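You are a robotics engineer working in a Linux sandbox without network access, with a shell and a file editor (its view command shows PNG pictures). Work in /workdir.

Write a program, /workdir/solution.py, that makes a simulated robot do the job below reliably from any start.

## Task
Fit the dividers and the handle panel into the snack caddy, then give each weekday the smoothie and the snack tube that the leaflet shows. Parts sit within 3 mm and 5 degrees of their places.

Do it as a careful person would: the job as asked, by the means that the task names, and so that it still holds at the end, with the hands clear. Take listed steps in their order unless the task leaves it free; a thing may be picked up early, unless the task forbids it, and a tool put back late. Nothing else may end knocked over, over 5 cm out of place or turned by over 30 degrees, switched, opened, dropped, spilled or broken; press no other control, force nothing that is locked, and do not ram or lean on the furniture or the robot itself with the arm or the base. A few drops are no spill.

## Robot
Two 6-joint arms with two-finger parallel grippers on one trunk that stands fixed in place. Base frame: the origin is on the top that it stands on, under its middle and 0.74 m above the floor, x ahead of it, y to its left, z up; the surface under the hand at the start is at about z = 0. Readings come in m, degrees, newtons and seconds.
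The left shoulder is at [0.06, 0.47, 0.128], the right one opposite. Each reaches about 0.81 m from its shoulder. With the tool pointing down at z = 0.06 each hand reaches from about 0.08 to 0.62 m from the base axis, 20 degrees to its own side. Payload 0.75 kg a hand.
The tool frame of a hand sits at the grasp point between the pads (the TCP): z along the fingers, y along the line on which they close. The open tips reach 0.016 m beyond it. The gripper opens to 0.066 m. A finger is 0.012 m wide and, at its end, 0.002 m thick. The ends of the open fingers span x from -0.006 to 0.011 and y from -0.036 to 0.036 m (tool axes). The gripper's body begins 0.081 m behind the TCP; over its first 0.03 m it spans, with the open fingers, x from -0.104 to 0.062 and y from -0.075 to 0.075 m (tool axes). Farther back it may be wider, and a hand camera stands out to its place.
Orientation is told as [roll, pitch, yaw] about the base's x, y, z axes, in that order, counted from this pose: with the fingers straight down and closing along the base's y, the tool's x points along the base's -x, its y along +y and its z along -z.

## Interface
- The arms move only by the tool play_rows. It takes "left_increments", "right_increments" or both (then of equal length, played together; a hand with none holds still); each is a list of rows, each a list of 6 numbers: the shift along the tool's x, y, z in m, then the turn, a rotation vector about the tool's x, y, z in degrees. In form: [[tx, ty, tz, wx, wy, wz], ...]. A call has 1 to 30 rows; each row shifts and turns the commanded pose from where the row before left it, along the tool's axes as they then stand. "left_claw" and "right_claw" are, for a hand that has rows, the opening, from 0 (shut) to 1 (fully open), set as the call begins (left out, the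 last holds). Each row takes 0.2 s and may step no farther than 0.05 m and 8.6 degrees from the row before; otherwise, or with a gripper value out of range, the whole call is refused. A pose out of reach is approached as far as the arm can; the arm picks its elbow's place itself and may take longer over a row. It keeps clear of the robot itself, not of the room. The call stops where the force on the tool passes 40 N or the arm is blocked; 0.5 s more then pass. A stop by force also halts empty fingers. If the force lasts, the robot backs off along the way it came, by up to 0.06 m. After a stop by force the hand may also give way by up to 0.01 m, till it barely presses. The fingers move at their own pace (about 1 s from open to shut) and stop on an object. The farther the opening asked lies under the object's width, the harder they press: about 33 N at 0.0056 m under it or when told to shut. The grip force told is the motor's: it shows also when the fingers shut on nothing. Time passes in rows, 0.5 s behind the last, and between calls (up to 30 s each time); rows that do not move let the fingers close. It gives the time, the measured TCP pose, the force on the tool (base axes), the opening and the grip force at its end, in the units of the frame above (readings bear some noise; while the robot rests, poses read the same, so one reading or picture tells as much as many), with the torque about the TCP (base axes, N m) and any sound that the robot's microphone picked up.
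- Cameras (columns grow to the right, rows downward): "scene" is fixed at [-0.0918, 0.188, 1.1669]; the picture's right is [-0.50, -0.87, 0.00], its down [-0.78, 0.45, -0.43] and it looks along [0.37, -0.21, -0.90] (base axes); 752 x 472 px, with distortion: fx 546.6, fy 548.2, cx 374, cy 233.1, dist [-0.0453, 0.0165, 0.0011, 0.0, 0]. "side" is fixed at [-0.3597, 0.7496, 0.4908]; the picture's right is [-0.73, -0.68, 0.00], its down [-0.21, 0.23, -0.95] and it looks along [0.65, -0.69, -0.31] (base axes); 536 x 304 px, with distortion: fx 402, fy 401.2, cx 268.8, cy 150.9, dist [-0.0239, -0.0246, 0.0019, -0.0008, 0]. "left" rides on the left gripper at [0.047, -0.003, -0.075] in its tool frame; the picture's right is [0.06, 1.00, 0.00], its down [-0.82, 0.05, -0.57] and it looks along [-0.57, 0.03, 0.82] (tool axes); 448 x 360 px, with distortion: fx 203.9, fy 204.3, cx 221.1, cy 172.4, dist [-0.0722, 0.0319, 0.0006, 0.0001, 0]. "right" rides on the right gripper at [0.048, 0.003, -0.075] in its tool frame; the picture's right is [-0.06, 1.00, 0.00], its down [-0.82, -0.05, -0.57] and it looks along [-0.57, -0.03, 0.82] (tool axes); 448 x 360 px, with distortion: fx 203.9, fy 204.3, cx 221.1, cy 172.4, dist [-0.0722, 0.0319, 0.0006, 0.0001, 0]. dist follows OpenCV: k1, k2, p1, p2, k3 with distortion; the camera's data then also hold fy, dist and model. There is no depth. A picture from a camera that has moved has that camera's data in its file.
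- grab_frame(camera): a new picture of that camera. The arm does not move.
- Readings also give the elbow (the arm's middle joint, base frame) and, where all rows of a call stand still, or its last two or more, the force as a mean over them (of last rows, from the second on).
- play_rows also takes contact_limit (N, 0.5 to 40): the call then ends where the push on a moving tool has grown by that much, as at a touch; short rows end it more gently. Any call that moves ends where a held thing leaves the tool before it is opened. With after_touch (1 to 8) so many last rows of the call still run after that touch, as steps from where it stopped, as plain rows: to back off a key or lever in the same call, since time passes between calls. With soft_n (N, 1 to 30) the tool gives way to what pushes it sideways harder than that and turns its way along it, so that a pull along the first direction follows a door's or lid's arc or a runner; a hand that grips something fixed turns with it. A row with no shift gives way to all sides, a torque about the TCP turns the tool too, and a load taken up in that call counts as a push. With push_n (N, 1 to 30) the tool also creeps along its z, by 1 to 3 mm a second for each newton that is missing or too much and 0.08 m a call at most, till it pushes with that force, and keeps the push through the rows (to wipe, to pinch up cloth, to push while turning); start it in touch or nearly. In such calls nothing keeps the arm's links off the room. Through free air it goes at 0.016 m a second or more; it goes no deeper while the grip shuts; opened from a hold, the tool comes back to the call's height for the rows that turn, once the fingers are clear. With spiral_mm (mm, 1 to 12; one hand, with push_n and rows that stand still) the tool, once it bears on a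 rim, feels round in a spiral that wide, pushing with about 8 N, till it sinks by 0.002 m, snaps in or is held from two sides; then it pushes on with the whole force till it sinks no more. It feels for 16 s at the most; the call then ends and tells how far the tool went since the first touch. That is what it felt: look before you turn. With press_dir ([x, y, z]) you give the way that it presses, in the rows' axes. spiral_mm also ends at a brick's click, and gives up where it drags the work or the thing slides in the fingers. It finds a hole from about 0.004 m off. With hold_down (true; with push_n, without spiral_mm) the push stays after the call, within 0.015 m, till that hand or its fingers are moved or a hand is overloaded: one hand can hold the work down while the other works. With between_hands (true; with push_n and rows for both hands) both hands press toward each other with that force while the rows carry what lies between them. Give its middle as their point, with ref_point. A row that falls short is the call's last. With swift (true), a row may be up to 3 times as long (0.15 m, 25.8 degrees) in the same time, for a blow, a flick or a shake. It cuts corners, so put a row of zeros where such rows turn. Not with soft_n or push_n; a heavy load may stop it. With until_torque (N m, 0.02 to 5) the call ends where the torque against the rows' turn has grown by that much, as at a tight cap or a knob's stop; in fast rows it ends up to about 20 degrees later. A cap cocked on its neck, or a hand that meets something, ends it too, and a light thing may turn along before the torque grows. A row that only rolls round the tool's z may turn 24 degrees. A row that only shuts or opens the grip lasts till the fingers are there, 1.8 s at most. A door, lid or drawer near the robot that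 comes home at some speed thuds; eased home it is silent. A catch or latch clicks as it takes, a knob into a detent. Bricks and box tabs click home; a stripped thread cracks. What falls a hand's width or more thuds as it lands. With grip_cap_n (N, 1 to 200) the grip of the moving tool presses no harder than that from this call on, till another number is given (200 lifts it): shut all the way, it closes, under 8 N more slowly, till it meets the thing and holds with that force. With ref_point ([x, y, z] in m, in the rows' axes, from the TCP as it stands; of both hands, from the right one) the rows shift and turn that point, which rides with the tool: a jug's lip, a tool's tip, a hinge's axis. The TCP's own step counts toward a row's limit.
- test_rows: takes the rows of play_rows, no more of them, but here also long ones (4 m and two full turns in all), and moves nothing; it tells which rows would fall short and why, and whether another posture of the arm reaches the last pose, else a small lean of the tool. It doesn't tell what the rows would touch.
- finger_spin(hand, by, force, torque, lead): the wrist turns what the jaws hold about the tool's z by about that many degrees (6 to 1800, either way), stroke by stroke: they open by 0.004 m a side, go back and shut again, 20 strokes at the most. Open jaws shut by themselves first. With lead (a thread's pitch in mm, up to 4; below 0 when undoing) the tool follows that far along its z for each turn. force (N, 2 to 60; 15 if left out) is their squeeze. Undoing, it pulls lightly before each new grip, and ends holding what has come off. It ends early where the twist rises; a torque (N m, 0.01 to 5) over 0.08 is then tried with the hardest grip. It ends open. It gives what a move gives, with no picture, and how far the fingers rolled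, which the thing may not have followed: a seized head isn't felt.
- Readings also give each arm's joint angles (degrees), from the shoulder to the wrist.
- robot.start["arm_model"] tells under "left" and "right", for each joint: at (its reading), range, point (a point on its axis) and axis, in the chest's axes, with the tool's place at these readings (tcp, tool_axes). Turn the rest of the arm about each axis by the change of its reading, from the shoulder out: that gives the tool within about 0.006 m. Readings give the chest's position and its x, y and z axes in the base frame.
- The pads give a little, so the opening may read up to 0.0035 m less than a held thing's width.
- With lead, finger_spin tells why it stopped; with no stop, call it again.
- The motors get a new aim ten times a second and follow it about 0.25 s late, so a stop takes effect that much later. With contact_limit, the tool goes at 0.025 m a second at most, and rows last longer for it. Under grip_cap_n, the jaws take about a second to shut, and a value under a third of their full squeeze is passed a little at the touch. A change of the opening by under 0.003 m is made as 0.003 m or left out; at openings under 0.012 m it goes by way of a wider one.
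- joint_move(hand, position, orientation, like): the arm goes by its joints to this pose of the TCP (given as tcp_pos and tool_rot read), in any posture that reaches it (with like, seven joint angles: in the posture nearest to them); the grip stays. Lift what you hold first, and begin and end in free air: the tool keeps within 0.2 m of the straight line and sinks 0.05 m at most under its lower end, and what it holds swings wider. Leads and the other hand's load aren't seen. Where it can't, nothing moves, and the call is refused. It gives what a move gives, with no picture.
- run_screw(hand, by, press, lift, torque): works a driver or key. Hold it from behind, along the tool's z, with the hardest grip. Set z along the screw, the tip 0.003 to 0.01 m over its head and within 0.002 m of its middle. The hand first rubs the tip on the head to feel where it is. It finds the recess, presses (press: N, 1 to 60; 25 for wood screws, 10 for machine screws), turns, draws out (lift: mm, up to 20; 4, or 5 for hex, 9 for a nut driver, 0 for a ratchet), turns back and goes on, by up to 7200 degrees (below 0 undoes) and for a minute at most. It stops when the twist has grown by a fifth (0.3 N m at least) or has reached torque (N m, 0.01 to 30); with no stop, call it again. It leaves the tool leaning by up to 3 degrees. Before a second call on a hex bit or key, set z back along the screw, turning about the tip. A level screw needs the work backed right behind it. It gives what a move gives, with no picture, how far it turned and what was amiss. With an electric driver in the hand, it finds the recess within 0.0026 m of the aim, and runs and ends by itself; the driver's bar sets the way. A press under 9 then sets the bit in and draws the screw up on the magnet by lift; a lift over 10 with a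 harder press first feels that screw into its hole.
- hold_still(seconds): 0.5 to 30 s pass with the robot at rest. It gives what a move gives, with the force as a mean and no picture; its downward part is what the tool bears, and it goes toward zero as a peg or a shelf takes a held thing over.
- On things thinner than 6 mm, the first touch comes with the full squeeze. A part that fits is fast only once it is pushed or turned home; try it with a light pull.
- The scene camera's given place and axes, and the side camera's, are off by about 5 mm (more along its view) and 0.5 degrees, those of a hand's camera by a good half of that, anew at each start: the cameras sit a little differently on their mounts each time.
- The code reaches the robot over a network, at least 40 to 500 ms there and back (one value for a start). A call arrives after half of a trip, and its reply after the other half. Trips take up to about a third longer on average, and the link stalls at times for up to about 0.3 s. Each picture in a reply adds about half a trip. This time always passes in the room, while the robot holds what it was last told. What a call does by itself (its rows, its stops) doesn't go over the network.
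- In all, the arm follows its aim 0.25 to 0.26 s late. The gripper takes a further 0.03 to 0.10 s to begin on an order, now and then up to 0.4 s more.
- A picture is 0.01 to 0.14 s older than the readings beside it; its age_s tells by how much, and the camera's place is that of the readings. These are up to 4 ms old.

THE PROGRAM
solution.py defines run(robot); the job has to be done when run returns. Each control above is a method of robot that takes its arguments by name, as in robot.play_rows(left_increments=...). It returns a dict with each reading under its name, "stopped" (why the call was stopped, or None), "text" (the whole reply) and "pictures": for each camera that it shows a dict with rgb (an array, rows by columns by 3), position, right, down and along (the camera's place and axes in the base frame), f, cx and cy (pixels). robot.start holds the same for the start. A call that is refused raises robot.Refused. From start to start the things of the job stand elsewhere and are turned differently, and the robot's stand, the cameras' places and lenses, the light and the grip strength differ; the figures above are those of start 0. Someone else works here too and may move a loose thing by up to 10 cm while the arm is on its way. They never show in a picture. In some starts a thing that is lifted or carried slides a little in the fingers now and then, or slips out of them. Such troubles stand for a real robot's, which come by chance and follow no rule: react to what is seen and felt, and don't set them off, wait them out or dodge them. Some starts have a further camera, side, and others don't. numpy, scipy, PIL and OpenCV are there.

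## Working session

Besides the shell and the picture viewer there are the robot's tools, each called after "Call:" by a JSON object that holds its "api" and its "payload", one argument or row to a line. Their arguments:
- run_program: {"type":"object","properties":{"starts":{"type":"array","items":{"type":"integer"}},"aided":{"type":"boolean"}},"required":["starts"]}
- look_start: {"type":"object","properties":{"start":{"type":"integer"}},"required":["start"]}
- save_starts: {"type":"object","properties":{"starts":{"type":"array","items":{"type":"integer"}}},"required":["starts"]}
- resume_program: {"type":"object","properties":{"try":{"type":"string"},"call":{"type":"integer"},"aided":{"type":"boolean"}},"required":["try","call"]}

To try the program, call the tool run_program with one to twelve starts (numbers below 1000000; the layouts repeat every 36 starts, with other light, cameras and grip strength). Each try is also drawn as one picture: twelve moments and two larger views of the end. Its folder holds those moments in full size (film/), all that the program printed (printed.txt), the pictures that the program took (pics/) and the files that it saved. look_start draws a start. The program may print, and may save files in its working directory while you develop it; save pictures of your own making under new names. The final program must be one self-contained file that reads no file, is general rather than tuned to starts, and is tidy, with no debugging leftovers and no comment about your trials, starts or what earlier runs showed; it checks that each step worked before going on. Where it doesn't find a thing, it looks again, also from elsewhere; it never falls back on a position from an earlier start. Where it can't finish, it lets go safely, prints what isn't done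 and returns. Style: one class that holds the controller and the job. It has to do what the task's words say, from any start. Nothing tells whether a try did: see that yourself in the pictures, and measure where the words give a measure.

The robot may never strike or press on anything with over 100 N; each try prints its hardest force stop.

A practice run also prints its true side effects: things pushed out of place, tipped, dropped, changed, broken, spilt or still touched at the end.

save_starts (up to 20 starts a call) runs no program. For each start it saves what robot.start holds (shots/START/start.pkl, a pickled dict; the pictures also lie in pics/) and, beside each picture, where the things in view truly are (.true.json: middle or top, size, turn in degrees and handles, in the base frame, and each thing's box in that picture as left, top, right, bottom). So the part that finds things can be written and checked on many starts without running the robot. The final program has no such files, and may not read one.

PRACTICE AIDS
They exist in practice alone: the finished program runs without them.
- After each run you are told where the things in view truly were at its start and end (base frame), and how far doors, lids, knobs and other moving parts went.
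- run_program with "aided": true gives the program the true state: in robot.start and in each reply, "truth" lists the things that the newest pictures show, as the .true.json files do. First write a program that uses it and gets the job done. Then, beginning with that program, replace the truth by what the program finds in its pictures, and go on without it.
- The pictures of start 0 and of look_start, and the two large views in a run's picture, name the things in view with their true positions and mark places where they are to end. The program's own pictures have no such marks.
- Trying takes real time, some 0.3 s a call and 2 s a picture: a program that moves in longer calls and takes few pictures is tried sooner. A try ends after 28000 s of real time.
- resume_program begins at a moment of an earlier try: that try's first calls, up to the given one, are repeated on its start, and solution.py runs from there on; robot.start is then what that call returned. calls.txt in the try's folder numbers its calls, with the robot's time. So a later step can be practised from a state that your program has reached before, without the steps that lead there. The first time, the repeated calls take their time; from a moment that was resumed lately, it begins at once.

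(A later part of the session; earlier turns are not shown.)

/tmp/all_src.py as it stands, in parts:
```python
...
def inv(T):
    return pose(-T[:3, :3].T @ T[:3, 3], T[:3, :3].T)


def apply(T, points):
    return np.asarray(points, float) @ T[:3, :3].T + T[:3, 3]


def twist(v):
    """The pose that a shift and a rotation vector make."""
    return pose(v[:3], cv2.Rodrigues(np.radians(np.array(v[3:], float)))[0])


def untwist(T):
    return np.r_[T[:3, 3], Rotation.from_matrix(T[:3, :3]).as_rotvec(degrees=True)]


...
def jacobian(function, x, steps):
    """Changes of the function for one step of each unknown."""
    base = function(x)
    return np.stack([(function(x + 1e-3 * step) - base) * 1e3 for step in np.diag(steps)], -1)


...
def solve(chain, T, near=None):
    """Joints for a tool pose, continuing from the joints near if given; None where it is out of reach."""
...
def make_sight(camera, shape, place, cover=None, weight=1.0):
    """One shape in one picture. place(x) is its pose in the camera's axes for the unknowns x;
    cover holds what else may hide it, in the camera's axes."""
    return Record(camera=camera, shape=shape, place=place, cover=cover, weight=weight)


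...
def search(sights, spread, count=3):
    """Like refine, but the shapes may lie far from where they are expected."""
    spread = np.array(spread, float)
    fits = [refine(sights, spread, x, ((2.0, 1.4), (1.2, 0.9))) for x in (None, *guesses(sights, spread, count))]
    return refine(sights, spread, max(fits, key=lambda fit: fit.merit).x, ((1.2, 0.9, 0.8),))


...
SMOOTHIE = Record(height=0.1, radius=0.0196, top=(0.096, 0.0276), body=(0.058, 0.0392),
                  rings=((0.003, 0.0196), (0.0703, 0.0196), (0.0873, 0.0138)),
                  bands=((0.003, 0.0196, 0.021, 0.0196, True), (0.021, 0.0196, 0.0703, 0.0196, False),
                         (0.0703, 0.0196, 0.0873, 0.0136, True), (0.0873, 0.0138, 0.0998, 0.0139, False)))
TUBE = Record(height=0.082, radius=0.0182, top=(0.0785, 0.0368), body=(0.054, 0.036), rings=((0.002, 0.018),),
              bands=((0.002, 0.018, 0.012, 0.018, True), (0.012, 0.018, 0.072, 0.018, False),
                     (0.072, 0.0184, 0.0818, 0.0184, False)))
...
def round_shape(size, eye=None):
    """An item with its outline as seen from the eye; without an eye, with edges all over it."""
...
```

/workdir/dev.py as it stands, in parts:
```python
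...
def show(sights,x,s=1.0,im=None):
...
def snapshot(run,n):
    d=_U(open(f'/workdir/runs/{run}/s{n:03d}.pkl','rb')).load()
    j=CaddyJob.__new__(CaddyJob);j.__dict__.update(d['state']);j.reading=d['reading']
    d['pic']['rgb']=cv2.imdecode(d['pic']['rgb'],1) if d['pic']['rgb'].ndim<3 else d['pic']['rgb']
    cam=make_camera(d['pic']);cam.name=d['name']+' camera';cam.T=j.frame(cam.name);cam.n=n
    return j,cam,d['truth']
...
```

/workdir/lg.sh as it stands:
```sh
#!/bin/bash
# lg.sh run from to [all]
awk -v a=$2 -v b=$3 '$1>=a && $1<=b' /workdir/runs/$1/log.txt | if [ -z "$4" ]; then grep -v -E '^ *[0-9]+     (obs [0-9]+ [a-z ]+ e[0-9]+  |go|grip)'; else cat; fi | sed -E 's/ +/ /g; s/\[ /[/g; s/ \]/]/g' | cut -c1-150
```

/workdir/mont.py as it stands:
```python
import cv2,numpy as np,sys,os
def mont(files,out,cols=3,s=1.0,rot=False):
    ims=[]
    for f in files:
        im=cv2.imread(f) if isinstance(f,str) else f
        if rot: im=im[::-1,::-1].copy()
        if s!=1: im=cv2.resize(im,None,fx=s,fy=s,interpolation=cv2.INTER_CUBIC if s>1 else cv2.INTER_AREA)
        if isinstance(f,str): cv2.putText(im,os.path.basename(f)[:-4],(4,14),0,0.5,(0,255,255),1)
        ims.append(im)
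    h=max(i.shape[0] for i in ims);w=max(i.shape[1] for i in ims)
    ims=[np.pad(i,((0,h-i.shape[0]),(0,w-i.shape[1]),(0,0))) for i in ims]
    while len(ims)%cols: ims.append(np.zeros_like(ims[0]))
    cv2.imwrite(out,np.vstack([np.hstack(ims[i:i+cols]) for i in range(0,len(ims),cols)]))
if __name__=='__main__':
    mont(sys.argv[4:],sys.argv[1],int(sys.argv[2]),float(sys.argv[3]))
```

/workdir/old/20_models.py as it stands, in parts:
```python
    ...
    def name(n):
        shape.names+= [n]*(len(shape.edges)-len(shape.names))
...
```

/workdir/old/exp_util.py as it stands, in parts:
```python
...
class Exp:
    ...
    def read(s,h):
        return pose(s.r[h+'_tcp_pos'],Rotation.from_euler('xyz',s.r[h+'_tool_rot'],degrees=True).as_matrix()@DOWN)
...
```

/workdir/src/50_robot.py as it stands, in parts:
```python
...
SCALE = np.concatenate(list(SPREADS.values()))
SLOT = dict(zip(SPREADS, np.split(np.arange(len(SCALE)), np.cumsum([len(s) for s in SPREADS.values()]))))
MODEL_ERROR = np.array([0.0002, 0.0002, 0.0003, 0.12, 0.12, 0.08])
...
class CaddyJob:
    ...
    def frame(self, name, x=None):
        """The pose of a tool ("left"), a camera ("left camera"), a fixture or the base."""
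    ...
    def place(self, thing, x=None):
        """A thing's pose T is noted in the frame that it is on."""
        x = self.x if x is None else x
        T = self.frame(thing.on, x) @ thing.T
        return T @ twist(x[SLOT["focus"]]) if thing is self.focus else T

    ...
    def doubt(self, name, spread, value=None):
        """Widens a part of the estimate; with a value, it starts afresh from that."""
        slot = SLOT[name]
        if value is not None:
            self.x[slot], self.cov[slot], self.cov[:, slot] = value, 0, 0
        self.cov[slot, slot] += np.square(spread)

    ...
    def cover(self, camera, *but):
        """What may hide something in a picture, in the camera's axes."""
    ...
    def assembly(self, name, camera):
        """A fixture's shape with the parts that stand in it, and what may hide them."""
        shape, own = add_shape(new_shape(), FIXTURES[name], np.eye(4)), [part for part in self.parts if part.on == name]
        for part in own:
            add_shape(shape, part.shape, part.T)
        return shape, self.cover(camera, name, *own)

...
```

```bash
cd /workdir && cat src/10_vision.py src/20_models.py
```

```text
# ---------------------------------------------------------------- cameras

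CELL = 0.0025


def make_camera(picture):
    """A picture with its lens and its pose T (x right, y down, z along the view).
    Its channels are brightness, red against green and green against blue, all logarithmic."""
    u, _, vt = np.linalg.svd(np.array([picture["right"], picture["down"], picture["along"]]).T)
    rgb = np.ascontiguousarray(picture["rgb"])
    log = np.log(rgb.astype(np.float32) + 14)
    tint = np.dstack([log[..., 0] - log[..., 1], log[..., 1] - log[..., 2]])
    return Record(rgb=rgb, size=np.array(rgb.shape[1::-1]), T=pose(picture["position"], u @ vt), maps={},
                  K=np.array([[picture["f"], 0, picture["cx"]], [0, picture.get("fy", picture["f"]), picture["cy"]],
                              [0, 0, 1.0]]), dist=np.array(picture.get("dist", np.zeros(5)), float),
                  channels=np.dstack([cv2.GaussianBlur(log.mean(2), (0, 0), 0.5),
                                      1.2 * cv2.GaussianBlur(tint, (0, 0), 0.9)]))


def to_pixels(camera, local):
    """Pixels of points in the camera's axes; points far outside the view stay outside it."""
    z = np.maximum(local[..., 2], 1e-4)
    x, y = local[..., 0] / z, local[..., 1] / z
    r2 = np.minimum(x * x + y * y, 3.0)
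    k1, k2, p1, p2, k3 = camera.dist
    gain = 1 + r2 * (k1 + r2 * (k2 + r2 * k3))
    xc, yc = np.clip(x, -2, 2), np.clip(y, -2, 2)
    u = x * gain + 2 * p1 * xc * yc + p2 * (r2 + 2 * xc * xc)
    v = y * gain + p1 * (r2 + 2 * yc * yc) + 2 * p2 * xc * yc
    return np.stack([camera.K[0, 0] * u + camera.K[0, 2], camera.K[1, 1] * v + camera.K[1, 2]], -1)


def project(camera, points):
    return to_pixels(camera, apply(inv(camera.T), points))


def in_picture(camera, pixels, border=3):
    return (pixels > border).all(-1) & (pixels < camera.size - 1 - border).all(-1)


def on_level(camera, pixels, z):
    """Where the rays through the pixels meet the height z."""
    flat = cv2.undistortPoints(np.asarray(pixels, float).reshape(-1, 1, 2), camera.K, camera.dist)[:, 0]
    rays = np.c_[flat, np.ones(len(flat))] @ camera.T[:3, :3].T
    return camera.T[:3, 3] + rays * ((z - camera.T[2, 3]) / rays[:, 2:])


def top_view(camera, level, cover=None):
    """A grid of places at the height level, the picture's channels there, and which of them it shows."""
    grid = np.dstack([*np.meshgrid(np.arange(-0.25, 0.85, CELL), np.arange(-0.8, 0.8, CELL), indexing="ij")])
    grid = np.dstack([grid, np.full(grid.shape[:2], level)])
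    local = apply(inv(camera.T), grid)
    pixels = to_pixels(camera, local)
    shown = in_picture(camera, pixels) & (local[..., 2] > 0.02)
    if cover:
        coarse = local[2::4, 2::4]
        covered = hidden(cover, np.zeros(3), coarse.reshape(-1, 3)).reshape(coarse.shape[:2])
        shown &= cv2.resize(covered.astype(np.uint8), shown.shape[::-1]) == 0
    return grid, pick(camera.channels, pixels), shown


def pick(image, pixels):
    """The image's values at a grid of pixels."""
    return cv2.remap(image, pixels.astype(np.float32), None, cv2.INTER_LINEAR, borderMode=cv2.BORDER_REPLICATE)


# ---------------------------------------------------------------- shapes
# A shape has edges to look for (ends, the way to the darker side if known, weight)
# and convex solids (sets of planes) that hide what lies behind them.

def new_shape():
    return Record(edges=np.zeros((0, 10)), solids=[], points=None)


def add_edge(shape, a, b, darker=(0, 0, 0), weight=1.0):
    shape.edges = np.vstack([shape.edges, np.r_[a, b, darker, weight]])


def add_solid(shape, corners, margin=-0.0002):
    planes = np.unique(np.round(ConvexHull(corners).equations, 7), axis=0)
    planes[:, 3] -= margin
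    shape.solids.append(planes)


def add_block(shape, xs, ys, zs, margin=-0.0002):
    add_solid(shape, [(x, y, z) for x in xs for y in ys for z in zs], margin)


def add_shape(shape, other, T, edges=True):
    if edges:
        e = other.edges
        moved = np.c_[apply(T, e[:, :3]), apply(T, e[:, 3:6]), e[:, 6:9] @ T[:3, :3].T, e[:, 9]]
        shape.edges = np.vstack([shape.edges, moved])
    back = inv(T)
    shape.solids += [planes @ back for planes in other.solids]
    return shape


def ring(radius, z, count=16):
    angles = np.linspace(0, 2 * np.pi, count, endpoint=False)
    return np.c_[radius * np.cos(angles), radius * np.sin(angles), np.full(count, z)]


def edge_points(shape):
    if shape.points is None:
        points = np.vstack([np.linspace(e[:3], e[3:6], int(np.linalg.norm(e[3:6] - e[:3]) / 0.006) + 2) for e in shape.edges])
        shape.points = points[np.unique(np.round(points / 0.002), axis=0, return_index=True)[1]]
    return shape.points


def hidden(shape, eye, points):
    """Which points have one of the shape's solids between them and the eye."""
    result = np.zeros(len(points), bool)
    for planes in shape.solids:
        slope = planes[:, :3] @ (points - eye).T
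        slope[slope == 0] = 1e-12
        t = -(planes[:, :3] @ eye + planes[:, 3])[:, None] / slope
        result |= np.where(slope < 0, t, 0).max(0) < np.minimum(np.where(slope > 0, t, 1).min(0), 1)
    return result


# ---------------------------------------------------------------- edge fitting

DIRECTIONS = 8
FAIR_STEP = 0.035


def colour_steps(camera, pixels, normals, polarity, reach):
    """Offsets along the normals of the five strongest colour steps, and their strengths from 0 to 1."""
    if not len(pixels):
        return np.zeros((0, 5)), np.zeros((0, 5))
    s = np.arange(-reach - 1.5, reach + 1.6, 0.5)
    along = normals[:, ::-1] * [1, -1]
    profile = sum(pick(camera.channels, (pixels + shift * along)[:, None] + s[:, None] * normals[:, None])
                  for shift in (-1.5, -0.5, 0.5, 1.5)) / 4
    slope = (profile[:, 4:] + profile[:, 3:-1] - profile[:, 1:-3] - profile[:, :-4]) / 3
    size = np.linalg.norm(slope, axis=2)
    left, mid, right = size[:, :-2], size[:, 1:-1], size[:, 2:]
    offsets = s[3:-3] + 0.25 * (right - left) / np.maximum(2 * mid - left - right, 1e-6)
    strength = mid ** 2 / (mid ** 2 + FAIR_STEP ** 2) * ((mid >= left) & (mid > right))
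    strength *= np.where(slope[:, 1:-1, 0] * polarity[:, None] > 0.3 * mid, 0.1, 1.0)
    best = np.argsort(-strength, axis=1)[:, :5]
    return np.take_along_axis(offsets, best, 1), np.take_along_axis(strength, best, 1)


def edge_field(channels):
    """Strength and direction of the colour steps in an image."""
    gx, gy = (cv2.Sobel(channels, -1, *order, scale=1 / 8) for order in ((1, 0), (0, 1)))
    xx, xy, yy = (cv2.GaussianBlur((a * b).sum(2), (0, 0), 0.8) for a, b in ((gx, gx), (gx, gy), (gy, gy)))
    power = np.hypot(2 * xy, xx - yy)
    return power / (power + 1.5 * FAIR_STEP ** 2), 0.5 * np.arctan2(2 * xy, xx - yy)


def edge_nearness(field, angle, blur):
    """How much more edge with its normal at that angle lies near each pixel than round about."""
    aligned = np.cos(field[1] - np.float32(angle))
    for _ in range(4):
        aligned *= aligned
    aligned *= field[0]
    return cv2.GaussianBlur(aligned, (0, 0), blur) - 0.5 * cv2.GaussianBlur(aligned, (0, 0), 3 * blur)


def nearness_maps(camera, blur):
    if blur not in camera.maps:
        field = camera.maps.get("field") or camera.maps.setdefault("field", edge_field(camera.channels))
        camera.maps[blur] = np.array([np.pad(edge_nearness(field, k * np.pi / DIRECTIONS, blur)[1:-1, 1:-1], 1)
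                                      for k in range(DIRECTIONS)])
    return camera.maps[blur]


def make_sight(camera, shape, place, cover=None, weight=1.0):
    """One shape in one picture. place(x) is its pose in the camera's axes for the unknowns x;
    cover holds what else may hide it, in the camera's axes."""
    return Record(camera=camera, shape=shape, place=place, cover=cover, weight=weight)


def sample_edges(sight, x, spacing=4.0):
    """Spreads points over the edges that the camera sees."""
    camera, T, edges = sight.camera, sight.place(x), sight.shape.edges
    ends = np.clip(to_pixels(camera, apply(T, edges[:, :6].reshape(-1, 2, 3))), -600, 1200)
    counts = np.clip(np.linalg.norm(ends[:, 0] - ends[:, 1], axis=1) / spacing + 0.6, 0, 120).astype(int)
    index = np.repeat(np.arange(len(edges)), counts)
    share = (np.arange(len(index)) - np.repeat(np.cumsum(counts) - counts, counts) + 0.5) / counts[index]
    e = edges[index]
    points = e[:, :3] + share[:, None] * (e[:, 3:6] - e[:, :3])
    local = apply(T, points)
    pixels = to_pixels(camera, local)
    keep = (local[:, 2] > 0.02) & in_picture(camera, pixels)
    if sight.cover:
        keep[keep] = ~hidden(sight.cover, np.zeros(3), local[keep])
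    keep[keep] = ~hidden(sight.shape, inv(T)[:3, 3], points[keep])
    sight.points, sight.pixels, e = points[keep], pixels[keep], e[keep]
    along = to_pixels(camera, apply(T, sight.points + 1e-3 * (e[:, 3:6] - e[:, :3]))) - sight.pixels
    sight.normals = along[:, ::-1] * [-1, 1] / np.maximum(np.linalg.norm(along, axis=1), 1e-9)[:, None]
    darker = to_pixels(camera, apply(T, sight.points + 1e-4 * e[:, 6:9])) - sight.pixels
    sight.polarity = np.sign((darker * sight.normals).sum(1)) * e[:, 6:9].any(1)
    sight.weights = e[:, 9] * sight.weight


def point_shifts(sights, x):
    return np.vstack([to_pixels(s.camera, apply(s.place(x), s.points)) - s.pixels for s in sights])


def refine(sights, spread, x=None, stages=((3.0, 2.0, 1.4), (1.4, 1.0, 0.8, 0.8))):
    """Moves the unknowns x, which scatter by spread round zero, till the shapes lie on the pictures' edges.
    Gives x, its covariance, the matched share of the edges (score) and their amount (support)."""
    spread = np.array(spread, float)
    x = np.zeros(len(spread)) if x is None else x
    for widths in stages:
        for s in sights:
            sample_edges(s, x)
        steps = [colour_steps(s.camera, s.pixels, s.normals, s.polarity, np.ceil(2.5 * widths[0])) for s in sights]
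        offsets, strengths = (np.vstack(column) for column in zip(*steps))
        normals, weights = np.vstack([s.normals for s in sights]), np.concatenate([s.weights for s in sights])
        slopes = np.einsum("nak,na->nk", jacobian(lambda v: point_shifts(sights, v), x, spread), normals)
        for width in widths:
            across = (point_shifts(sights, x) * normals).sum(1)
            z, step = x / spread, np.zeros(len(x))
            for _ in range(4):
                miss = offsets - (across + slopes @ step)[:, None]
                like = strengths * np.exp(-0.5 * (miss / width) ** 2)
                match = like.max(1)
                like *= (weights / (like.sum(1) + 0.25))[:, None] / width ** 2
                info = (slopes.T * like.sum(1)) @ slopes + np.eye(len(x))
                step += np.linalg.solve(info, slopes.T @ (like * miss).sum(1) - z - step)
            x = x + step * spread
    support = float(match @ weights)
    score = support / max(weights.sum(), 1e-9)
    return Record(x=x, cov=np.linalg.inv(info) * np.outer(spread, spread), score=score, support=support,
                  merit=support * score - ((x / spread) ** 2).sum())


def guesses(sights, spread, count):
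    """The most promising, mutually different values of the unknowns within about two spreads."""
    rng, size = np.random.default_rng(0), len(spread)
    parts = []
    for s in sights:
        sample_edges(s, np.zeros(size), spacing=7.0)
        angles = np.arctan2(s.normals[:, 1], s.normals[:, 0])
        slopes = jacobian(lambda v: point_shifts([s], v), np.zeros(size), spread).astype(np.float32)
        parts.append((s, np.round(angles / np.pi * DIRECTIONS).astype(int) % DIRECTIONS, slopes))
    stacked = np.vstack([slopes.reshape(-1, size) for _, _, slopes in parts])
    if not len(stacked):
        return [np.zeros(size)]
    metric = 2 * stacked.T @ stacked / len(stacked)

    def value(z, blur):
        total = -0.075 * (z ** 2).sum(1)
        for s, directions, slopes in parts:
            u, v = (np.clip(s.pixels[:, k].astype(np.float32) + 0.5 + z @ slopes[:, k].T, 0, s.camera.size[k] - 1)
                    .astype(np.int32) for k in (0, 1))
            total = total + nearness_maps(s.camera, blur)[directions, v, u] @ s.weights * blur
        return total

    def distinct(z, values, number, apart):
        chosen, order = [], np.argsort(-values)[:1500]
        while len(order) and len(chosen) < number:
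            chosen.append(order[0])
            d = z[order] - z[order[0]]
            order = order[((d @ metric) * d).sum(1) > apart ** 2]
        return z[chosen]

    z = rng.normal(size=(int(np.clip(25 * np.trace(metric), 600, 8000)), size)).astype(np.float32)
    z = distinct(z, value(z, 3.0), 20, 5.0)
    for blur, reach in ((3.0, 3.5), (3.0, 2.5), (1.4, 2.0), (1.4, 1.5), (1.4, 1.0)):
        root = np.linalg.cholesky(np.linalg.inv(metric * size / reach ** 2 / 1.5 + 3 * np.eye(size)))
        tries = (z[:, None] + rng.normal(size=(len(z), 50, size)) @ root.T).astype(np.float32)
        tries[:, 0] = z
        values = value(tries.reshape(-1, size), blur).reshape(len(z), -1)
        z = tries[np.arange(len(z)), values.argmax(1)]
    return list(distinct(z, values.max(1), count, 3.0) * spread)


def search(sights, spread, count=3):
    """Like refine, but the shapes may lie far from where they are expected."""
    spread = np.array(spread, float)
    fits = [refine(sights, spread, x, ((2.0, 1.4), (1.2, 0.9))) for x in (None, *guesses(sights, spread, count))]
    return refine(sights, spread, max(fits, key=lambda fit: fit.merit).x, ((1.2, 0.9, 0.8),))


def likely_places(camera, shape, level, cover, room, turns=360, count=8):
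    """Places (x, y, yaw) at which a picture has a shape's square-set edges of the height level,
    anywhere that room(points) is above zero."""
    grid, channels, shown = top_view(camera, level, cover)
    shown &= room(grid.reshape(-1, 3)).reshape(shown.shape) > 0
    power, angle = edge_field(channels)
    lines = [e for e in shape.edges if max(abs(e[2] - level), abs(e[5] - level)) < 0.002]
    rim, peaks, places = 76, [], []
    for yaw in np.arange(0, 90, 3.0):
        maps = [edge_nearness((power * shown, angle), np.radians(90 * k - yaw), 1.4) for k in (0, 1)]
        for quarter in range(turns // 90):
            R, total = rot("z", yaw + 90 * quarter), np.zeros(np.subtract(shown.shape, 2 * rim), np.float32)
            for e in lines:
                run = e[3:6] - e[:3]
                steps, nearness = int(np.linalg.norm(run) / 0.012), maps[(quarter + (abs(run[1]) > abs(run[0]))) % 2]
                for k in range(steps):
                    i, j = np.round((R @ (e[:3] + run * (k + 0.5) / steps))[:2] / CELL).astype(int) + rim
                    total += nearness[i:i + total.shape[0], j:j + total.shape[1]]
            for _ in range(2):
                i, j = np.unravel_index(total.argmax(), total.shape)
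                peaks.append((total[i, j], *grid[i + rim, j + rim, :2], yaw + 90 * quarter))
                cv2.circle(total, (int(j), int(i)), 8, -1.0, -1)
    for _, x, y, yaw in sorted(peaks, reverse=True):
        if all(np.hypot(x - a, y - b) > 0.012 or abs(wrap(yaw - c, turns)) > 8 for a, b, c in places):
            places.append((x, y, yaw))
    return places[:count]


def fit_place(camera, shape, place, spread, cover):
    """Fits a shape that stands on the table near the place (x, y, yaw)."""
    sight = make_sight(camera, shape, lambda v: inv(camera.T) @ flat_pose(*v[:3] + place, v[3]), cover)
    fit = search([sight], (*spread, 0.006), 2)
    fit.place = fit.x[:3] + place
    return fit


# ---------------------------------------------------------------- the things of the job
# The caddy's axes: x along it from Monday to Friday, y from the weekday strip to the back, z up from its foot.

LENGTH, WIDTH, RIM, FLOOR, WALL, PAD = 0.132, 0.058, 0.0555, 0.0065, 0.006, 0.003
DEPTH = RIM - FLOOR
GROOVES = (-0.075, -0.025, 0.025, 0.075)
STRIP = (0.019, 0.041)
BOARD_TOP = 0.009
DIVIDER = Record(length=0.0515, height=0.049, thickness=0.004)
PANEL = Record(length=0.125, height=0.125, thickness=0.006)
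RACK_PLACES = [flat_pose(0, y, 0, BOARD_TOP) for y in (-0.09, -0.03, 0.03, 0.09)] + [flat_pose(0.115, 0, 90, BOARD_TOP)]
TABLE, BOARD, RACK = ((-0.4, 0.4), (-0.6, 0.6)), ((-0.11, 0.11), (-0.131, 0.131)), ((-0.07, 0.141), (-0.131, 0.131))
SHEET, PLAN, SHEET_POSE = (-0.21, 0.21, 0, 0.301), (0.0576, 0.193, 0.0343, 0.0935), pose((0, 0, 0.009), rot("x", -30.4))
CELLS = [(x, y) for y in (0.026, -0.026) for x in (0, -0.05, 0.05, -0.1, 0.1)]
SEATS = [flat_pose(x, 0, 90, FLOOR) for x in GROOVES] + [flat_pose(0, 0, 0, FLOOR)]


@lru_cache(None)
def caddy_shape():
    shape = new_shape()
    add_block(shape, (-LENGTH, LENGTH), (-WIDTH, WIDTH), (0, FLOOR))
    top = RIM - 0.0005
    for turn in (0, 90, 180, 270):
        half, depth, grooves, gap = (WIDTH, LENGTH, (0.0,), 0.0034) if turn % 180 else (LENGTH, WIDTH, GROOVES, 0.0025)
        face, end = depth - WALL - PAD, half - WALL - PAD
        side = new_shape()
        add_block(side, (-half, half), (depth - WALL, depth), (0, top))
        add_edge(side, (-half, depth, top), (half, depth, top), weight=0.7)
        add_edge(side, (-half, depth, 0), (half, depth, 0), weight=0.5)
        add_edge(side, (half, depth, 0), (half, depth, top), weight=0.7)
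        add_edge(side, (end, face, FLOOR), (end, face, top), weight=0.3)
        marks = [-end] + [g + s * gap for g in grooves for s in (-1, 1)] + [end]
        for a, b in zip(marks[::2], marks[1::2]):
            add_block(side, (a, b), (face, depth - WALL), (0, top))
            add_edge(side, (a + 0.001, face, top), (b - 0.001, face, top), darker=(0, -1, 0))
            add_edge(side, (a, face, FLOOR), (b, face, FLOOR), weight=0.3)
        for g in grooves:
            for s in (-1, 1):
                add_edge(side, (g + s * gap, face, FLOOR), (g + s * gap, face, top), darker=(-s, 0, 0), weight=1.5)
        add_shape(shape, side, flat_pose(0, 0, turn))
    for z, inward in zip(STRIP, (1, -1)):
        add_edge(shape, (-0.125, -WIDTH - 0.0003, z), (0.125, -WIDTH - 0.0003, z), darker=(0, 0, inward), weight=0.5)
    return shape


def plate_shape(half_outlines, thickness, half_solids):
    """A plate in the x-z plane, mirrored about x = 0; the figures are millimetres."""
    shape = new_shape()
    faces = (-thickness / 2, thickness / 2)
    for half in half_outlines:
        ring = np.array(half + [(-x, z) for x, z in half[::-1]]) / 1000
        for (x0, z0), (x1, z1) in zip(ring, np.roll(ring, -1, 0)):
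            add_edge(shape, (x0, faces[0], z0), (x0, faces[1], z0))
            for y in faces:
                add_edge(shape, (x0, y, z0), (x1, y, z1))
    for corners in half_solids:
        for side in (-1, 1):
            add_solid(shape, [(side * x / 1000, y, z / 1000) for x, z in corners for y in faces])
    return shape


@lru_cache(None)
def divider_shape():
    return plate_shape([[(49.5, 0), (51.5, 2), (51.5, 49), (5.5, 49), (3.7, 47), (3.7, 24.5)]], DIVIDER.thickness,
                       [[(3.7, 0), (49.5, 0), (51.5, 2), (51.5, 49), (5.5, 49), (3.7, 47)],
                        [(-5, 0), (5, 0), (5, 24.5), (-5, 24.5)]])


@lru_cache(None)
def panel_shape():
    notches = [corner for x in (25, 75) for corner in ((x - 2.6, 0), (x - 2.6, 25), (x + 2.6, 25), (x + 2.6, 0))]
    outline = notches + [(123, 0), (125, 2), (125, 47), (123, 49), (62, 49), (50, 115), (40, 125)]
    feet = [[(a, 0), (b, 0), (b, 26), (a, 26)] for a, b in ((-22.4, 22.4), (27.6, 72.4))]
    return plate_shape([outline, [(29, 89), (36, 96), (36, 104), (29, 111)]], PANEL.thickness, feet + [
        [(77.6, 0), (123, 0), (125, 2), (125, 47), (123, 49), (77.6, 49)], [(-1, 25), (80, 25), (80, 49), (-1, 49)],
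        [(-1, 48), (62, 48), (54.7, 89), (-1, 89)], [(36, 88), (54.7, 88), (50, 115), (36, 115)],
        [(-1, 111), (50.7, 111), (50, 115), (40, 125), (-1, 125)]])


@lru_cache(None)
def slab_shape(xs, ys, top, weight=1.0):
    """A board or the table, known by the edges of its top."""
    shape = new_shape()
    corners = [(xs[0], ys[0], top), (xs[1], ys[0], top), (xs[1], ys[1], top), (xs[0], ys[1], top)]
    for a, b in zip(corners, corners[1:] + corners[:1]):
        add_edge(shape, a, b, weight=weight)
    return shape


@lru_cache(None)
def rack_shape():
    """The board with the rails between which the dividers and the panel stand."""
    shape = add_shape(new_shape(), slab_shape(*RACK, BOARD_TOP, 0.3), np.eye(4))
    for index, place in enumerate(RACK_PLACES):
        length, gap, height = (0.036, 0.0025, 0.011) if index < 4 else (0.072, 0.0035, 0.018)
        rails = new_shape()
        for side in (-1, 1):
            add_block(rails, (-length, length), (side * gap, side * (gap + 0.006)), (0, height), margin=0.0005)
        add_shape(shape, rails, place)
    return shape


@lru_cache(None)
def leaflet_shape():
    sheet = new_shape()
    for (x0, x1, z0, z1), inward, weight in ((SHEET, -1, 1), (PLAN, 1, 2)):
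        corners = np.array([(x0, 0, z0), (x1, 0, z0), (x1, 0, z1), (x0, 0, z1)])
        for a, b in zip(corners, np.roll(corners, -1, 0)):
            add_edge(sheet, a, b, inward * (corners.mean(0) - (a + b) / 2), weight)
    add_block(sheet, SHEET[:2], (0.001, 0.004), SHEET[2:])
    return add_shape(new_shape(), sheet, SHEET_POSE)


def plan_points(x, y):
    """Where the leaflet's picture from above shows the point (x, y) of the caddy."""
    scale = (PLAN[1] - PLAN[0]) / (2 * LENGTH)
    return apply(SHEET_POSE, np.stack([np.mean(PLAN[:2]) + scale * x, 0 * x, np.mean(PLAN[2:]) + scale * y], -1))


# ---------------------------------------------------------------- the robot
# Sections of a finger: z, its two x, and its two y counted from the pad.

FULL_OPENING, TIP, FOOT, MAST, PADS = 0.066, 0.016, 0.1, 0.045, pose((0.0025, 0, 0.007))
FINGER = ((TIP, -0.003, 0.009, 0.0, 0.0015), (-0.025, -0.018, 0.021, 0.004, 0.024),
          (-0.04, -0.026, 0.029, 0.005, 0.026), (-0.065, -0.022, 0.025, 0.006, 0.026))
GRIPPER_BLOCKS = (((-0.03, 0.03), (-0.075, 0.075), (-0.09, -0.063)), ((-0.112, -0.03), (-0.03, 0.03), (-0.125, -0.081)),
                  ((-0.04, 0.04), (-0.04, 0.04), (-0.23, -0.09)), ((0.03, 0.062), (-0.012, 0.012), (-0.087, -0.064)))
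GRIPPER_CORNERS = np.array([(x, y, z) for xs, ys, zs in GRIPPER_BLOCKS for x in xs for y in ys for z in zs])


@lru_cache(None)
def gripper_shape(millimetres, body=True, margin=0.0):
    """The fingers at an opening, with or without the gripper's body."""
    shape, gap = new_shape(), millimetres / 2000
    for side in (-1, 1):
        for sections in (FINGER[:2], FINGER[1:]):
            add_solid(shape, [(x, side * (gap + y), z) for z, x0, x1, y0, y1 in sections
                              for x in (x0, x1) for y in (y0, y1)], margin)
    for block in GRIPPER_BLOCKS if body else ():
        add_block(shape, *block, margin)
    return shape


def finger_edges(opening):
    """The edges by which a hand's camera knows its own fingers."""
    shape = new_shape()
    for side in (-1, 1):
        near, far = (0.00836, side * (opening / 2 + 0.0002), 0.0158), (-0.0017, side * (opening / 2 + 0.0002), 0.0158)
        add_edge(shape, near, far, darker=(0, side, 0), weight=3)
        add_edge(shape, far, (-0.02374, side * (opening / 2 + 0.00628), -0.045), darker=(0, side, 0))
        add_edge(shape, np.add(near, (0, side * 0.0004, 0)), (0.01348, side * (opening / 2 + 0.01478), -0.012),
                 darker=(0, 0, -1))
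    return shape


def arm_shape(chain, q, opening):
    """A whole arm with its foot, a little thicker than it is."""
    elbow, wrist, T = links(chain, q)
    shape = add_shape(new_shape(), gripper_shape(round(opening * 1000), margin=0.005), T)
    box = np.array([(x, y, z) for x in (-1, 1) for y in (-1, 1) for z in (-1, 1)]) @ rot("z", q[0]).T
    for a, b, half in ((chain.shoulder * [1, 1, 0.4], chain.shoulder, 0.065), (chain.shoulder, elbow, 0.05),
                       (elbow, wrist, 0.04)):
        add_solid(shape, np.vstack([a + half * box, b + half * box]))
    return shape


def wall_grips():
    """Tool poses, in the caddy's axes, that pinch one of its walls; the better ones first."""
    middle = WIDTH - (WALL + PAD) / 2
    spots = [(x, side * middle, 0) for x in (0, -0.05, 0.05, -0.1, 0.1) for side in (-1, 1)]
    spots += [(side * (LENGTH - WIDTH + middle), y, 90) for y in (-0.026, 0.026) for side in (-1, 1)]
    return [tool_pose((x, y, RIM - 0.008), yaw + flip, lean) for lean in (0, 15, 30, 45) for x, y, yaw in spots
            for flip in (0, 180)]


def plate_grips(size):
    """Tool poses, in a plate's axes, that pinch it by its faces."""
    spot, leans = ((0, 0, size.height - 0.008), (0, 10, 20, 30)) if size is PANEL else ((-0.012, 0, size.height - 0.02), (10, 20, 30))
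    return [tool_pose(spot, 0, lean) @ pose((0, 0, -0.6 * TIP)) for lean in leans]


def gripper_gap(T, opening, obstacles):
    """How far the gripper at the pose T stays from the obstacles' points, from their two walls and from the table."""
    local = (obstacles.points - T[:3, 3]) @ T[:3, :3]
    local = local[(abs(local - (-0.025, 0, -0.107)) < (0.11, 0.1, 0.145)).all(1)]
    solids = gripper_shape(round(opening * 1000)).solids
    gaps = [(local @ planes[:, :3].T + planes[:, 3]).max(1).min() for planes in solids] if len(local) else []
    x, y, z = apply(T, GRIPPER_CORNERS).T
    return min(0.022, obstacles.far_wall - x.max(), y.min() - obstacles.right_wall, z.min() - BOARD_TOP, *gaps)
```

```bash
cd /workdir && ./lg.sh 019_start39 0 73 all; cat > t41.py <<'E'
exec(open("dev.py").read())
run=sys.argv[1];name=sys.argv[2]
for n in map(int,sys.argv[3:]):
    j,cam,tr=snapshot(run,n)
    if name=='focus':
        th=j.focus;shape=th.shape
        if th.size in (SMOOTHIE,TUBE): shape=round_shape(th.size,apply(inv(j.place(th)),cam.T[:3,3]))
        where=lambda x:j.place(th,x);cover=j.cover(cam,th)
    else:
        j.doubt(name,(0.001,0.001,0.5));shape,cover=j.assembly(name,cam);where=lambda x:j.frame(name,x)
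    self=j;camera=cam
    seen=lambda x: inv(self.frame(camera.name,x))@where(x)
    expected = seen(self.x)
    H = jacobian(lambda x: untwist(inv(expected) @ seen(x)), self.x, SCALE) / SCALE
    prior = H @ self.cov @ H.T
    wide = 2 * prior + np.diag((2 * MODEL_ERROR) ** 2)
    shrink = np.minimum(1, np.repeat([0.018, 5.0], 3) / np.sqrt(np.diag(wide)))
    root = np.linalg.cholesky(wide * np.outer(shrink, shrink))
    s=make_sight(camera, shape, lambda z: expected @ twist(root @ z), cover)
    fit = search([s], np.ones(6))
    vague = np.linalg.inv(np.linalg.inv(fit.cov) - 0.999 * np.eye(6))
    noise = 3 * root @ vague @ root.T + np.diag(MODEL_ERROR ** 2)
    news = root @ vague @ np.linalg.solve(fit.cov, fit.x)
    u=np.array([1e3]*3+[1]*3)
    print(n,'score',fit.score,fit.support,'news',news*u,'prior',np.sqrt(np.diag(prior))*u,'noise',np.sqrt(np.diag(noise))*u,'chi2',news @ np.linalg.solve(prior + noise, news))
    for k in SLOT:
        if k.startswith(cam.name[:4]) : print(k,j.x[SLOT[k]],np.sqrt(np.diag(j.cov))[SLOT[k]])
    cv2.imwrite('v/a.png',show([s],fit.x,2.0))
E
python3 t41.py 019_start39 rack 17
```

```text
 0 STEP get_ready cpu 0
 0 obs 1 scene e4 0.69/214 [0. 0.2 -12.8] [-0. 0.1 0.2]
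 0 find table 1 True [349. -47.7] 0.0
 4 go left 6 [300. 470. 300.] miss [0.7 -0.3 -0.1] [0. -0.1 -0.4] F [3.4, 0.5, 3.8] o66.0
 7 go right 5 [300. -470. 300.] miss [0.4 1.5 0.5] [0. -0.2 0.] F [3.2, 0.3, 3.3] o66.0
 7 obs 2 scene e4 0.69/209 [-0. 0. -0.1] [-0. 0. 0.]
 7 find table 2 True [349.1 -47.4] 0.0
 7 obs 3 scene e8 0.95/249 [-0.1 -0.3 -0.1] [0.1 0. 0.]
 7 find leaflet 3 True [502.9 -70.9] -83.5
 7 obs 4 scene e262 0.61/210 [-1.5 -0.6 -0.3] [-0. -0. -0.]
 7 find rack 4 True [265. 251.] 19.7
 7 obs 5 scene e66 0.78/167 [-0.1 0. 0.] [0. 0. -0.]
 7 find caddy 5 True [218.9 -77.4] 20.1
 7 obs 7 left e6 0.98/119 [-5.6 1.2 7.6] [0.1 0. 0.1]
 7 obs 8 right e6 0.96/144 [1.4 0.5 -4.8] [0.1 -0.1 -0.1]
 7 STEP read_leaflet cpu 4
 17 go right 13 [499. -215. 201.] miss [-1.1 -0.4 0.3] [0. -0.1 0.] F [-5.8, -4.0, -2.6] o66.0
 17 obs 9 right e8 0.90/308 [-0.2 -0.2 -1.3] [-1.6 1.2 -1.4]
 17 plan ['blu', 'man', 'str', 'str', 'man', 'apr', 'pis', 'cas', 'rai', 'alm']
 19 go right 3 [495. -201. 201.] miss [1. -0.6 -0.6] [0.1 0.2 -0.1] F [-5.3, -5.1, -3.6] o66.0
 19 obs 10 right e8 0.89/328 [-0.9 0. 0.5] [-0.1 0.1 -0.1]
 19 plan ['blu', 'man', 'str', 'str', 'man', 'apr', 'pis', 'cas', 'rai', 'alm']
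 19 STEP find_snacks cpu 4
 23 go right 15 [300. -470. 300.] miss [0.3 -0.9 1.] [-0.1 -0.1 -0.] F [4.1, 0.7, 2.7] o66.0
 23 survey 11 scene blu_:new[459. -324.] man:new[423. -426.] str:new[438. -174.] str:new[334. -451.] man:new[339. -252.] apr:new[160. -358.] pis:new[3
 23 obs 12 scene e4 0.72/70 [-1.2 0.9 -0.1] [0. 0. -0.1]
 23 find board 12 True [336.6 -349.] -0.2
 23 survey 13 scene blu_:0 man:10 str:0 str:10 man:9 apr:0 pis:10 cas:10 rai:1 alm:9 unknown []
 23 STEP find_front cpu 8
 32 go right 16 [272. -188. 186.] miss [-0.7 0.4 -2.7] [-0.3 0.5 -0.1] F [0.5, 0.2, 2.3] o66.0
 32 obs 14 right e66 0.72/317 [-0.2 1.9 2.4] [0.1 -0.3 -0.]
 32 strip -1.0 -0.050631642
 32 STEP assemble cpu 8
 32 DRAG left [-15. 15.] 20.0
 39 go right 15 [300. -470. 300.] miss [-0.7 -0.4 2.] [0. -0.5 0.2] F [0.1, 0.4, -2.7] o66.0
 46 go left 30 [203. -29. 98.] miss [-4.5 -1.2 -2.1] [-0.2 0.1 0.7] F [0.0, 0.1, 1.8] o27.9
 46 obs 15 left e66 0.51/207 [4.9 10.8 -12.6] [1.5 -0.5 -2.]
 46 obs 15 left e66 0.55/186 [0.4 -0. 0.1] [-0.3 -0.2 0.]
 46 find caddy 15 True [219.7 -67.1] 199.6
 50 go left 2 [202. -17. 83.] miss [1.1 0.1 -0.1] [0.3 0.2 -0.1] F [2.8, -8.8, -0.2] o27.9
 51 go left 3 [202. -17. 48.] miss [-0.4 0.1 1.6] [0.1 -0.3 -0.] F [0.9, -1.2, 2.7] o27.9
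 53 grip left [0] -> 0.0088 19.8
 55 go left 8 [169. -21. 48.] miss [6.3 2.1 0.9] [-0.1 0.3 0.2] F [2.4, -8.6, -2.6] o8.8
 57 grip left [0.03] -> 0.0279 0.1
 58 go left 4 [174. -20. 100.] miss [2.7 1. 2.7] [0.2 0. -0.1] F [0.0, 0.6, -3.2] o27.9
 58 obs 16 left e66 0.56/247 [-1.9 -3.2 0.3] [-1.5 0.7 -1.2]
 58 obs 16 left e66 0.56/247 [-0.2 0.6 0.1] [-0.2 0.1 -0.2]
 58 find caddy 16 True [211.8 -65.4] 218.8
 67 go left 28 [300. 470. 300.] miss [-0.3 0.2 0.5] [-0. -0.5 0.1] F [3.5, 0.1, 3.9] o27.9
 67 dragged, off [7.9 -3.] -1.3
 67 PICK divider 10
 72 go left 22 [286. 159. 97.] miss [1.5 0.2 0.5] [-0.2 0.1 0.1] F [1.0, -0.4, 2.6] o24.8
 72 obs 17 left e262 FAILED 0.78/320 [0. 0. 0.] [0. 0. 0.]
 72 obs 17 left e262 FAILED 0.78/320 [0. 0. 0.] [0. 0. 0.]
 72 find rack 17 False [266.6 255.9] 19.7
 72 TROUBLE RuntimeError('the rack is not where it was')
17 score 0.7818115757663657 320.4645649066333 news [ 0.499  8.55  11.141  0.653 -0.347  0.038] prior [4.615 4.36  1.845 0.726 0.663 1.142] noise [0.236 0.245 0.334 0.169 0.177 0.109] chi2 46.05752726569854
left [-0.113 -1.312 -0.066  0.62   1.549 -2.151] [0.33  0.354 0.581 0.446 0.475 0.98 ]
left slack [-0.     0.     0.001  0.001 -0.    -0.   ] [0.12 0.15 0.15 0.45 0.45 0.5 ]
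left mount [-0.001 -0.001 -0.01  -0.135  0.138  0.008] [0.    0.    0.    0.213 0.209 0.147]
```

```bash
cd /workdir && python3 t41.py 019_start39 caddy 15; python3 - <<'E'
exec(open("dev.py").read())
for n in (14,15,16,17):
    j,cam,tr=snapshot('019_start39',n)
    print(n,[ (t['name'],t['centre'],t['yaw']) for t in tr if 'caddy' in t['name'] or 'rack' in t['name']], j.x[SLOT['caddy']])
E
```

```text
15 score 0.5121574659912392 207.73106820604664 news [  4.437  10.427 -12.954   1.679  -0.552  -1.981] prior [12.65  10.86   9.69   2.108  1.755  2.992] noise [0.271 0.277 0.378 0.263 0.263 0.131] chi2 7.462674264092683
left [-0.  0.  0.  0.  0.  0.] [0.8 0.8 0.8 1.7 1.7 2.7]
left slack [0. 0. 0. 0. 0. 0.] [0.12 0.15 0.15 0.45 0.45 0.5 ]
left mount [-0.001 -0.    -0.01  -0.043  0.128  0.017] [0.    0.    0.    0.218 0.215 0.147]
14 [('snack caddy', [0.22, -0.078, 0.028], -160.0)] [ 0.224 -0.079 20.092]
15 [('snack caddy', [0.22, -0.078, 0.028], -160.0)] [  0.221  -0.079 199.857]
16 [('snack caddy', [0.209, -0.068, 0.028], -141.0)] [  0.21   -0.06  219.837]
17 [('snack caddy', [0.209, -0.068, 0.028], -141.0)] [  0.212  -0.065 218.797]
```

View /workdir/v/a.png

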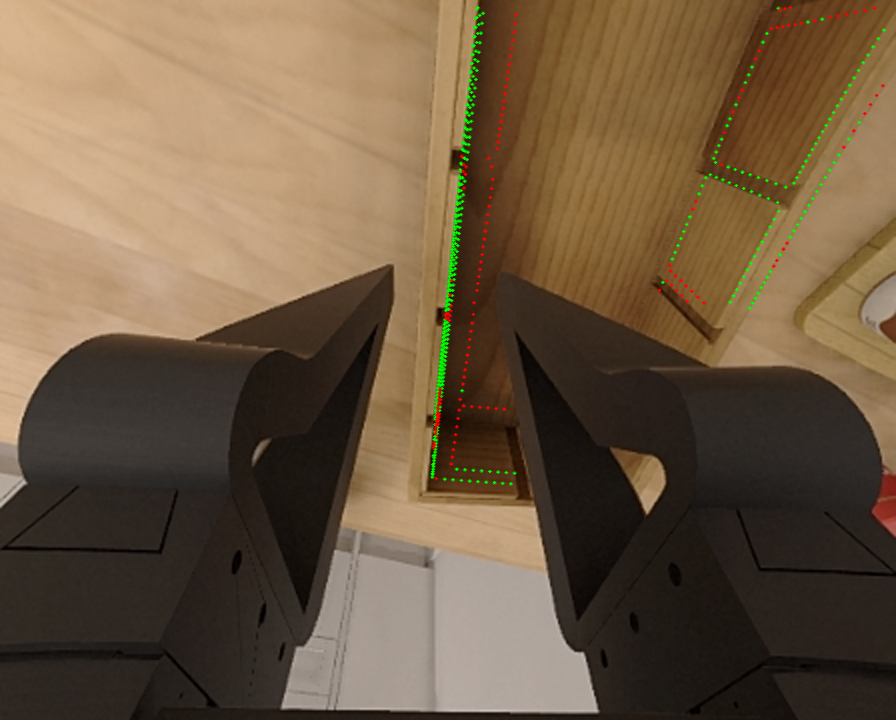

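```bash
cd /workdir && grep -n -E 'TROUBLE|MOVE|STEP' runs/019_start45/log.txt | cut -c1-170 | tail -60
```

```text
1:    0 STEP get_ready cpu 0
16:    7 STEP read_leaflet cpu 4
23:   16 STEP find_snacks cpu 4
29:   21 STEP find_front cpu 7
33:   29 STEP assemble cpu 8
233:  225 STEP return_caddy cpu 18
234:  225 STEP fill cpu 18
238:  235 MOVE blueberry smoothie right -10 gaps [16.6 11. ] cell
269:  268 MOVE mango smoothie right -10 gaps [22.  10.1] cell
314:  309 MOVE strawberry smoothie right 0 gaps [22. 14.] cell
346:  340 MOVE mango smoothie right 10 gaps [22. 22.] cell
375:  368 MOVE apricot tube right -20 gaps [22.  14.8] cell
405:  400 MOVE pistachio tube right 10 gaps [9.5 3.1] cell
434:  431 MOVE cashew tube right -30 gaps [22.   4.3] cell
463:  462 MOVE raisin tube right 10 gaps [22.   7.9] cell
494:  497 MOVE almond tube right 0 gaps [22.   6.8] cell
497:  500 TROUBLE RuntimeError('a almond tube is not where it was')
503:  506 STEP fill cpu 38
505:  506 MOVE strawberry smoothie right -90 gaps [22. 22.] (array([ 365.4, -284.6]), 90)
513:  521 TROUBLE RuntimeError('the right arm does not get to its goal')
520:  530 STEP fill cpu 43
522:  530 MOVE almond tube right -10 gaps [22.   7.7] cell
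525:  536 TROUBLE RuntimeError('a almond tube is not where it was')
531:  542 STEP fill cpu 46
533:  542 MOVE strawberry smoothie right -90 gaps [22. 22.] (array([ 365.4, -284.6]), 90)
541:  556 TROUBLE RuntimeError('the right arm does not get to its goal')
548:  566 STEP fill cpu 51
550:  566 MOVE almond tube right 10 gaps [22.   7.9] cell
579:  601 MOVE strawberry smoothie right -90 gaps [22. 22.] (array([ 305.4, -294.6]), 90)
587:  618 TROUBLE RuntimeError('the right arm does not get to its goal')
594:  626 STEP fill cpu 58
596:  626 MOVE strawberry smoothie right -90 gaps [22. 22.] (array([ 305.4, -294.6]), 90)
604:  640 TROUBLE RuntimeError('the right arm does not get to its goal')
611:  650 STEP fill cpu 64
613:  650 MOVE strawberry smoothie right -90 gaps [22. 22.] (array([ 305.4, -294.6]), 90)
621:  664 TROUBLE RuntimeError('the right arm does not get to its goal')
628:  673 STEP fill cpu 70
630:  673 MOVE strawberry smoothie right -90 gaps [22. 22.] (array([ 305.4, -294.6]), 90)
638:  688 TROUBLE RuntimeError('the right arm does not get to its goal')
645:  696 STEP fill cpu 76
647:  696 MOVE strawberry smoothie right -90 gaps [22. 22.] (array([ 305.4, -294.6]), 90)
655:  711 TROUBLE RuntimeError('the right arm does not get to its goal')
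662:  720 STEP fill cpu 81
664:  720 MOVE strawberry smoothie right -90 gaps [22. 22.] (array([ 305.4, -294.6]), 90)
672:  735 TROUBLE RuntimeError('the right arm does not get to its goal')
679:  744 STEP fill cpu 88
681:  744 MOVE strawberry smoothie right -90 gaps [22. 22.] (array([ 305.4, -294.6]), 90)
689:  759 TROUBLE RuntimeError('the right arm does not get to its goal')
696:  768 STEP fill cpu 95
698:  768 MOVE strawberry smoothie right -90 gaps [22. 22.] (array([ 305.4, -294.6]), 90)
706:  783 TROUBLE RuntimeError('the right arm does not get to its goal')
```

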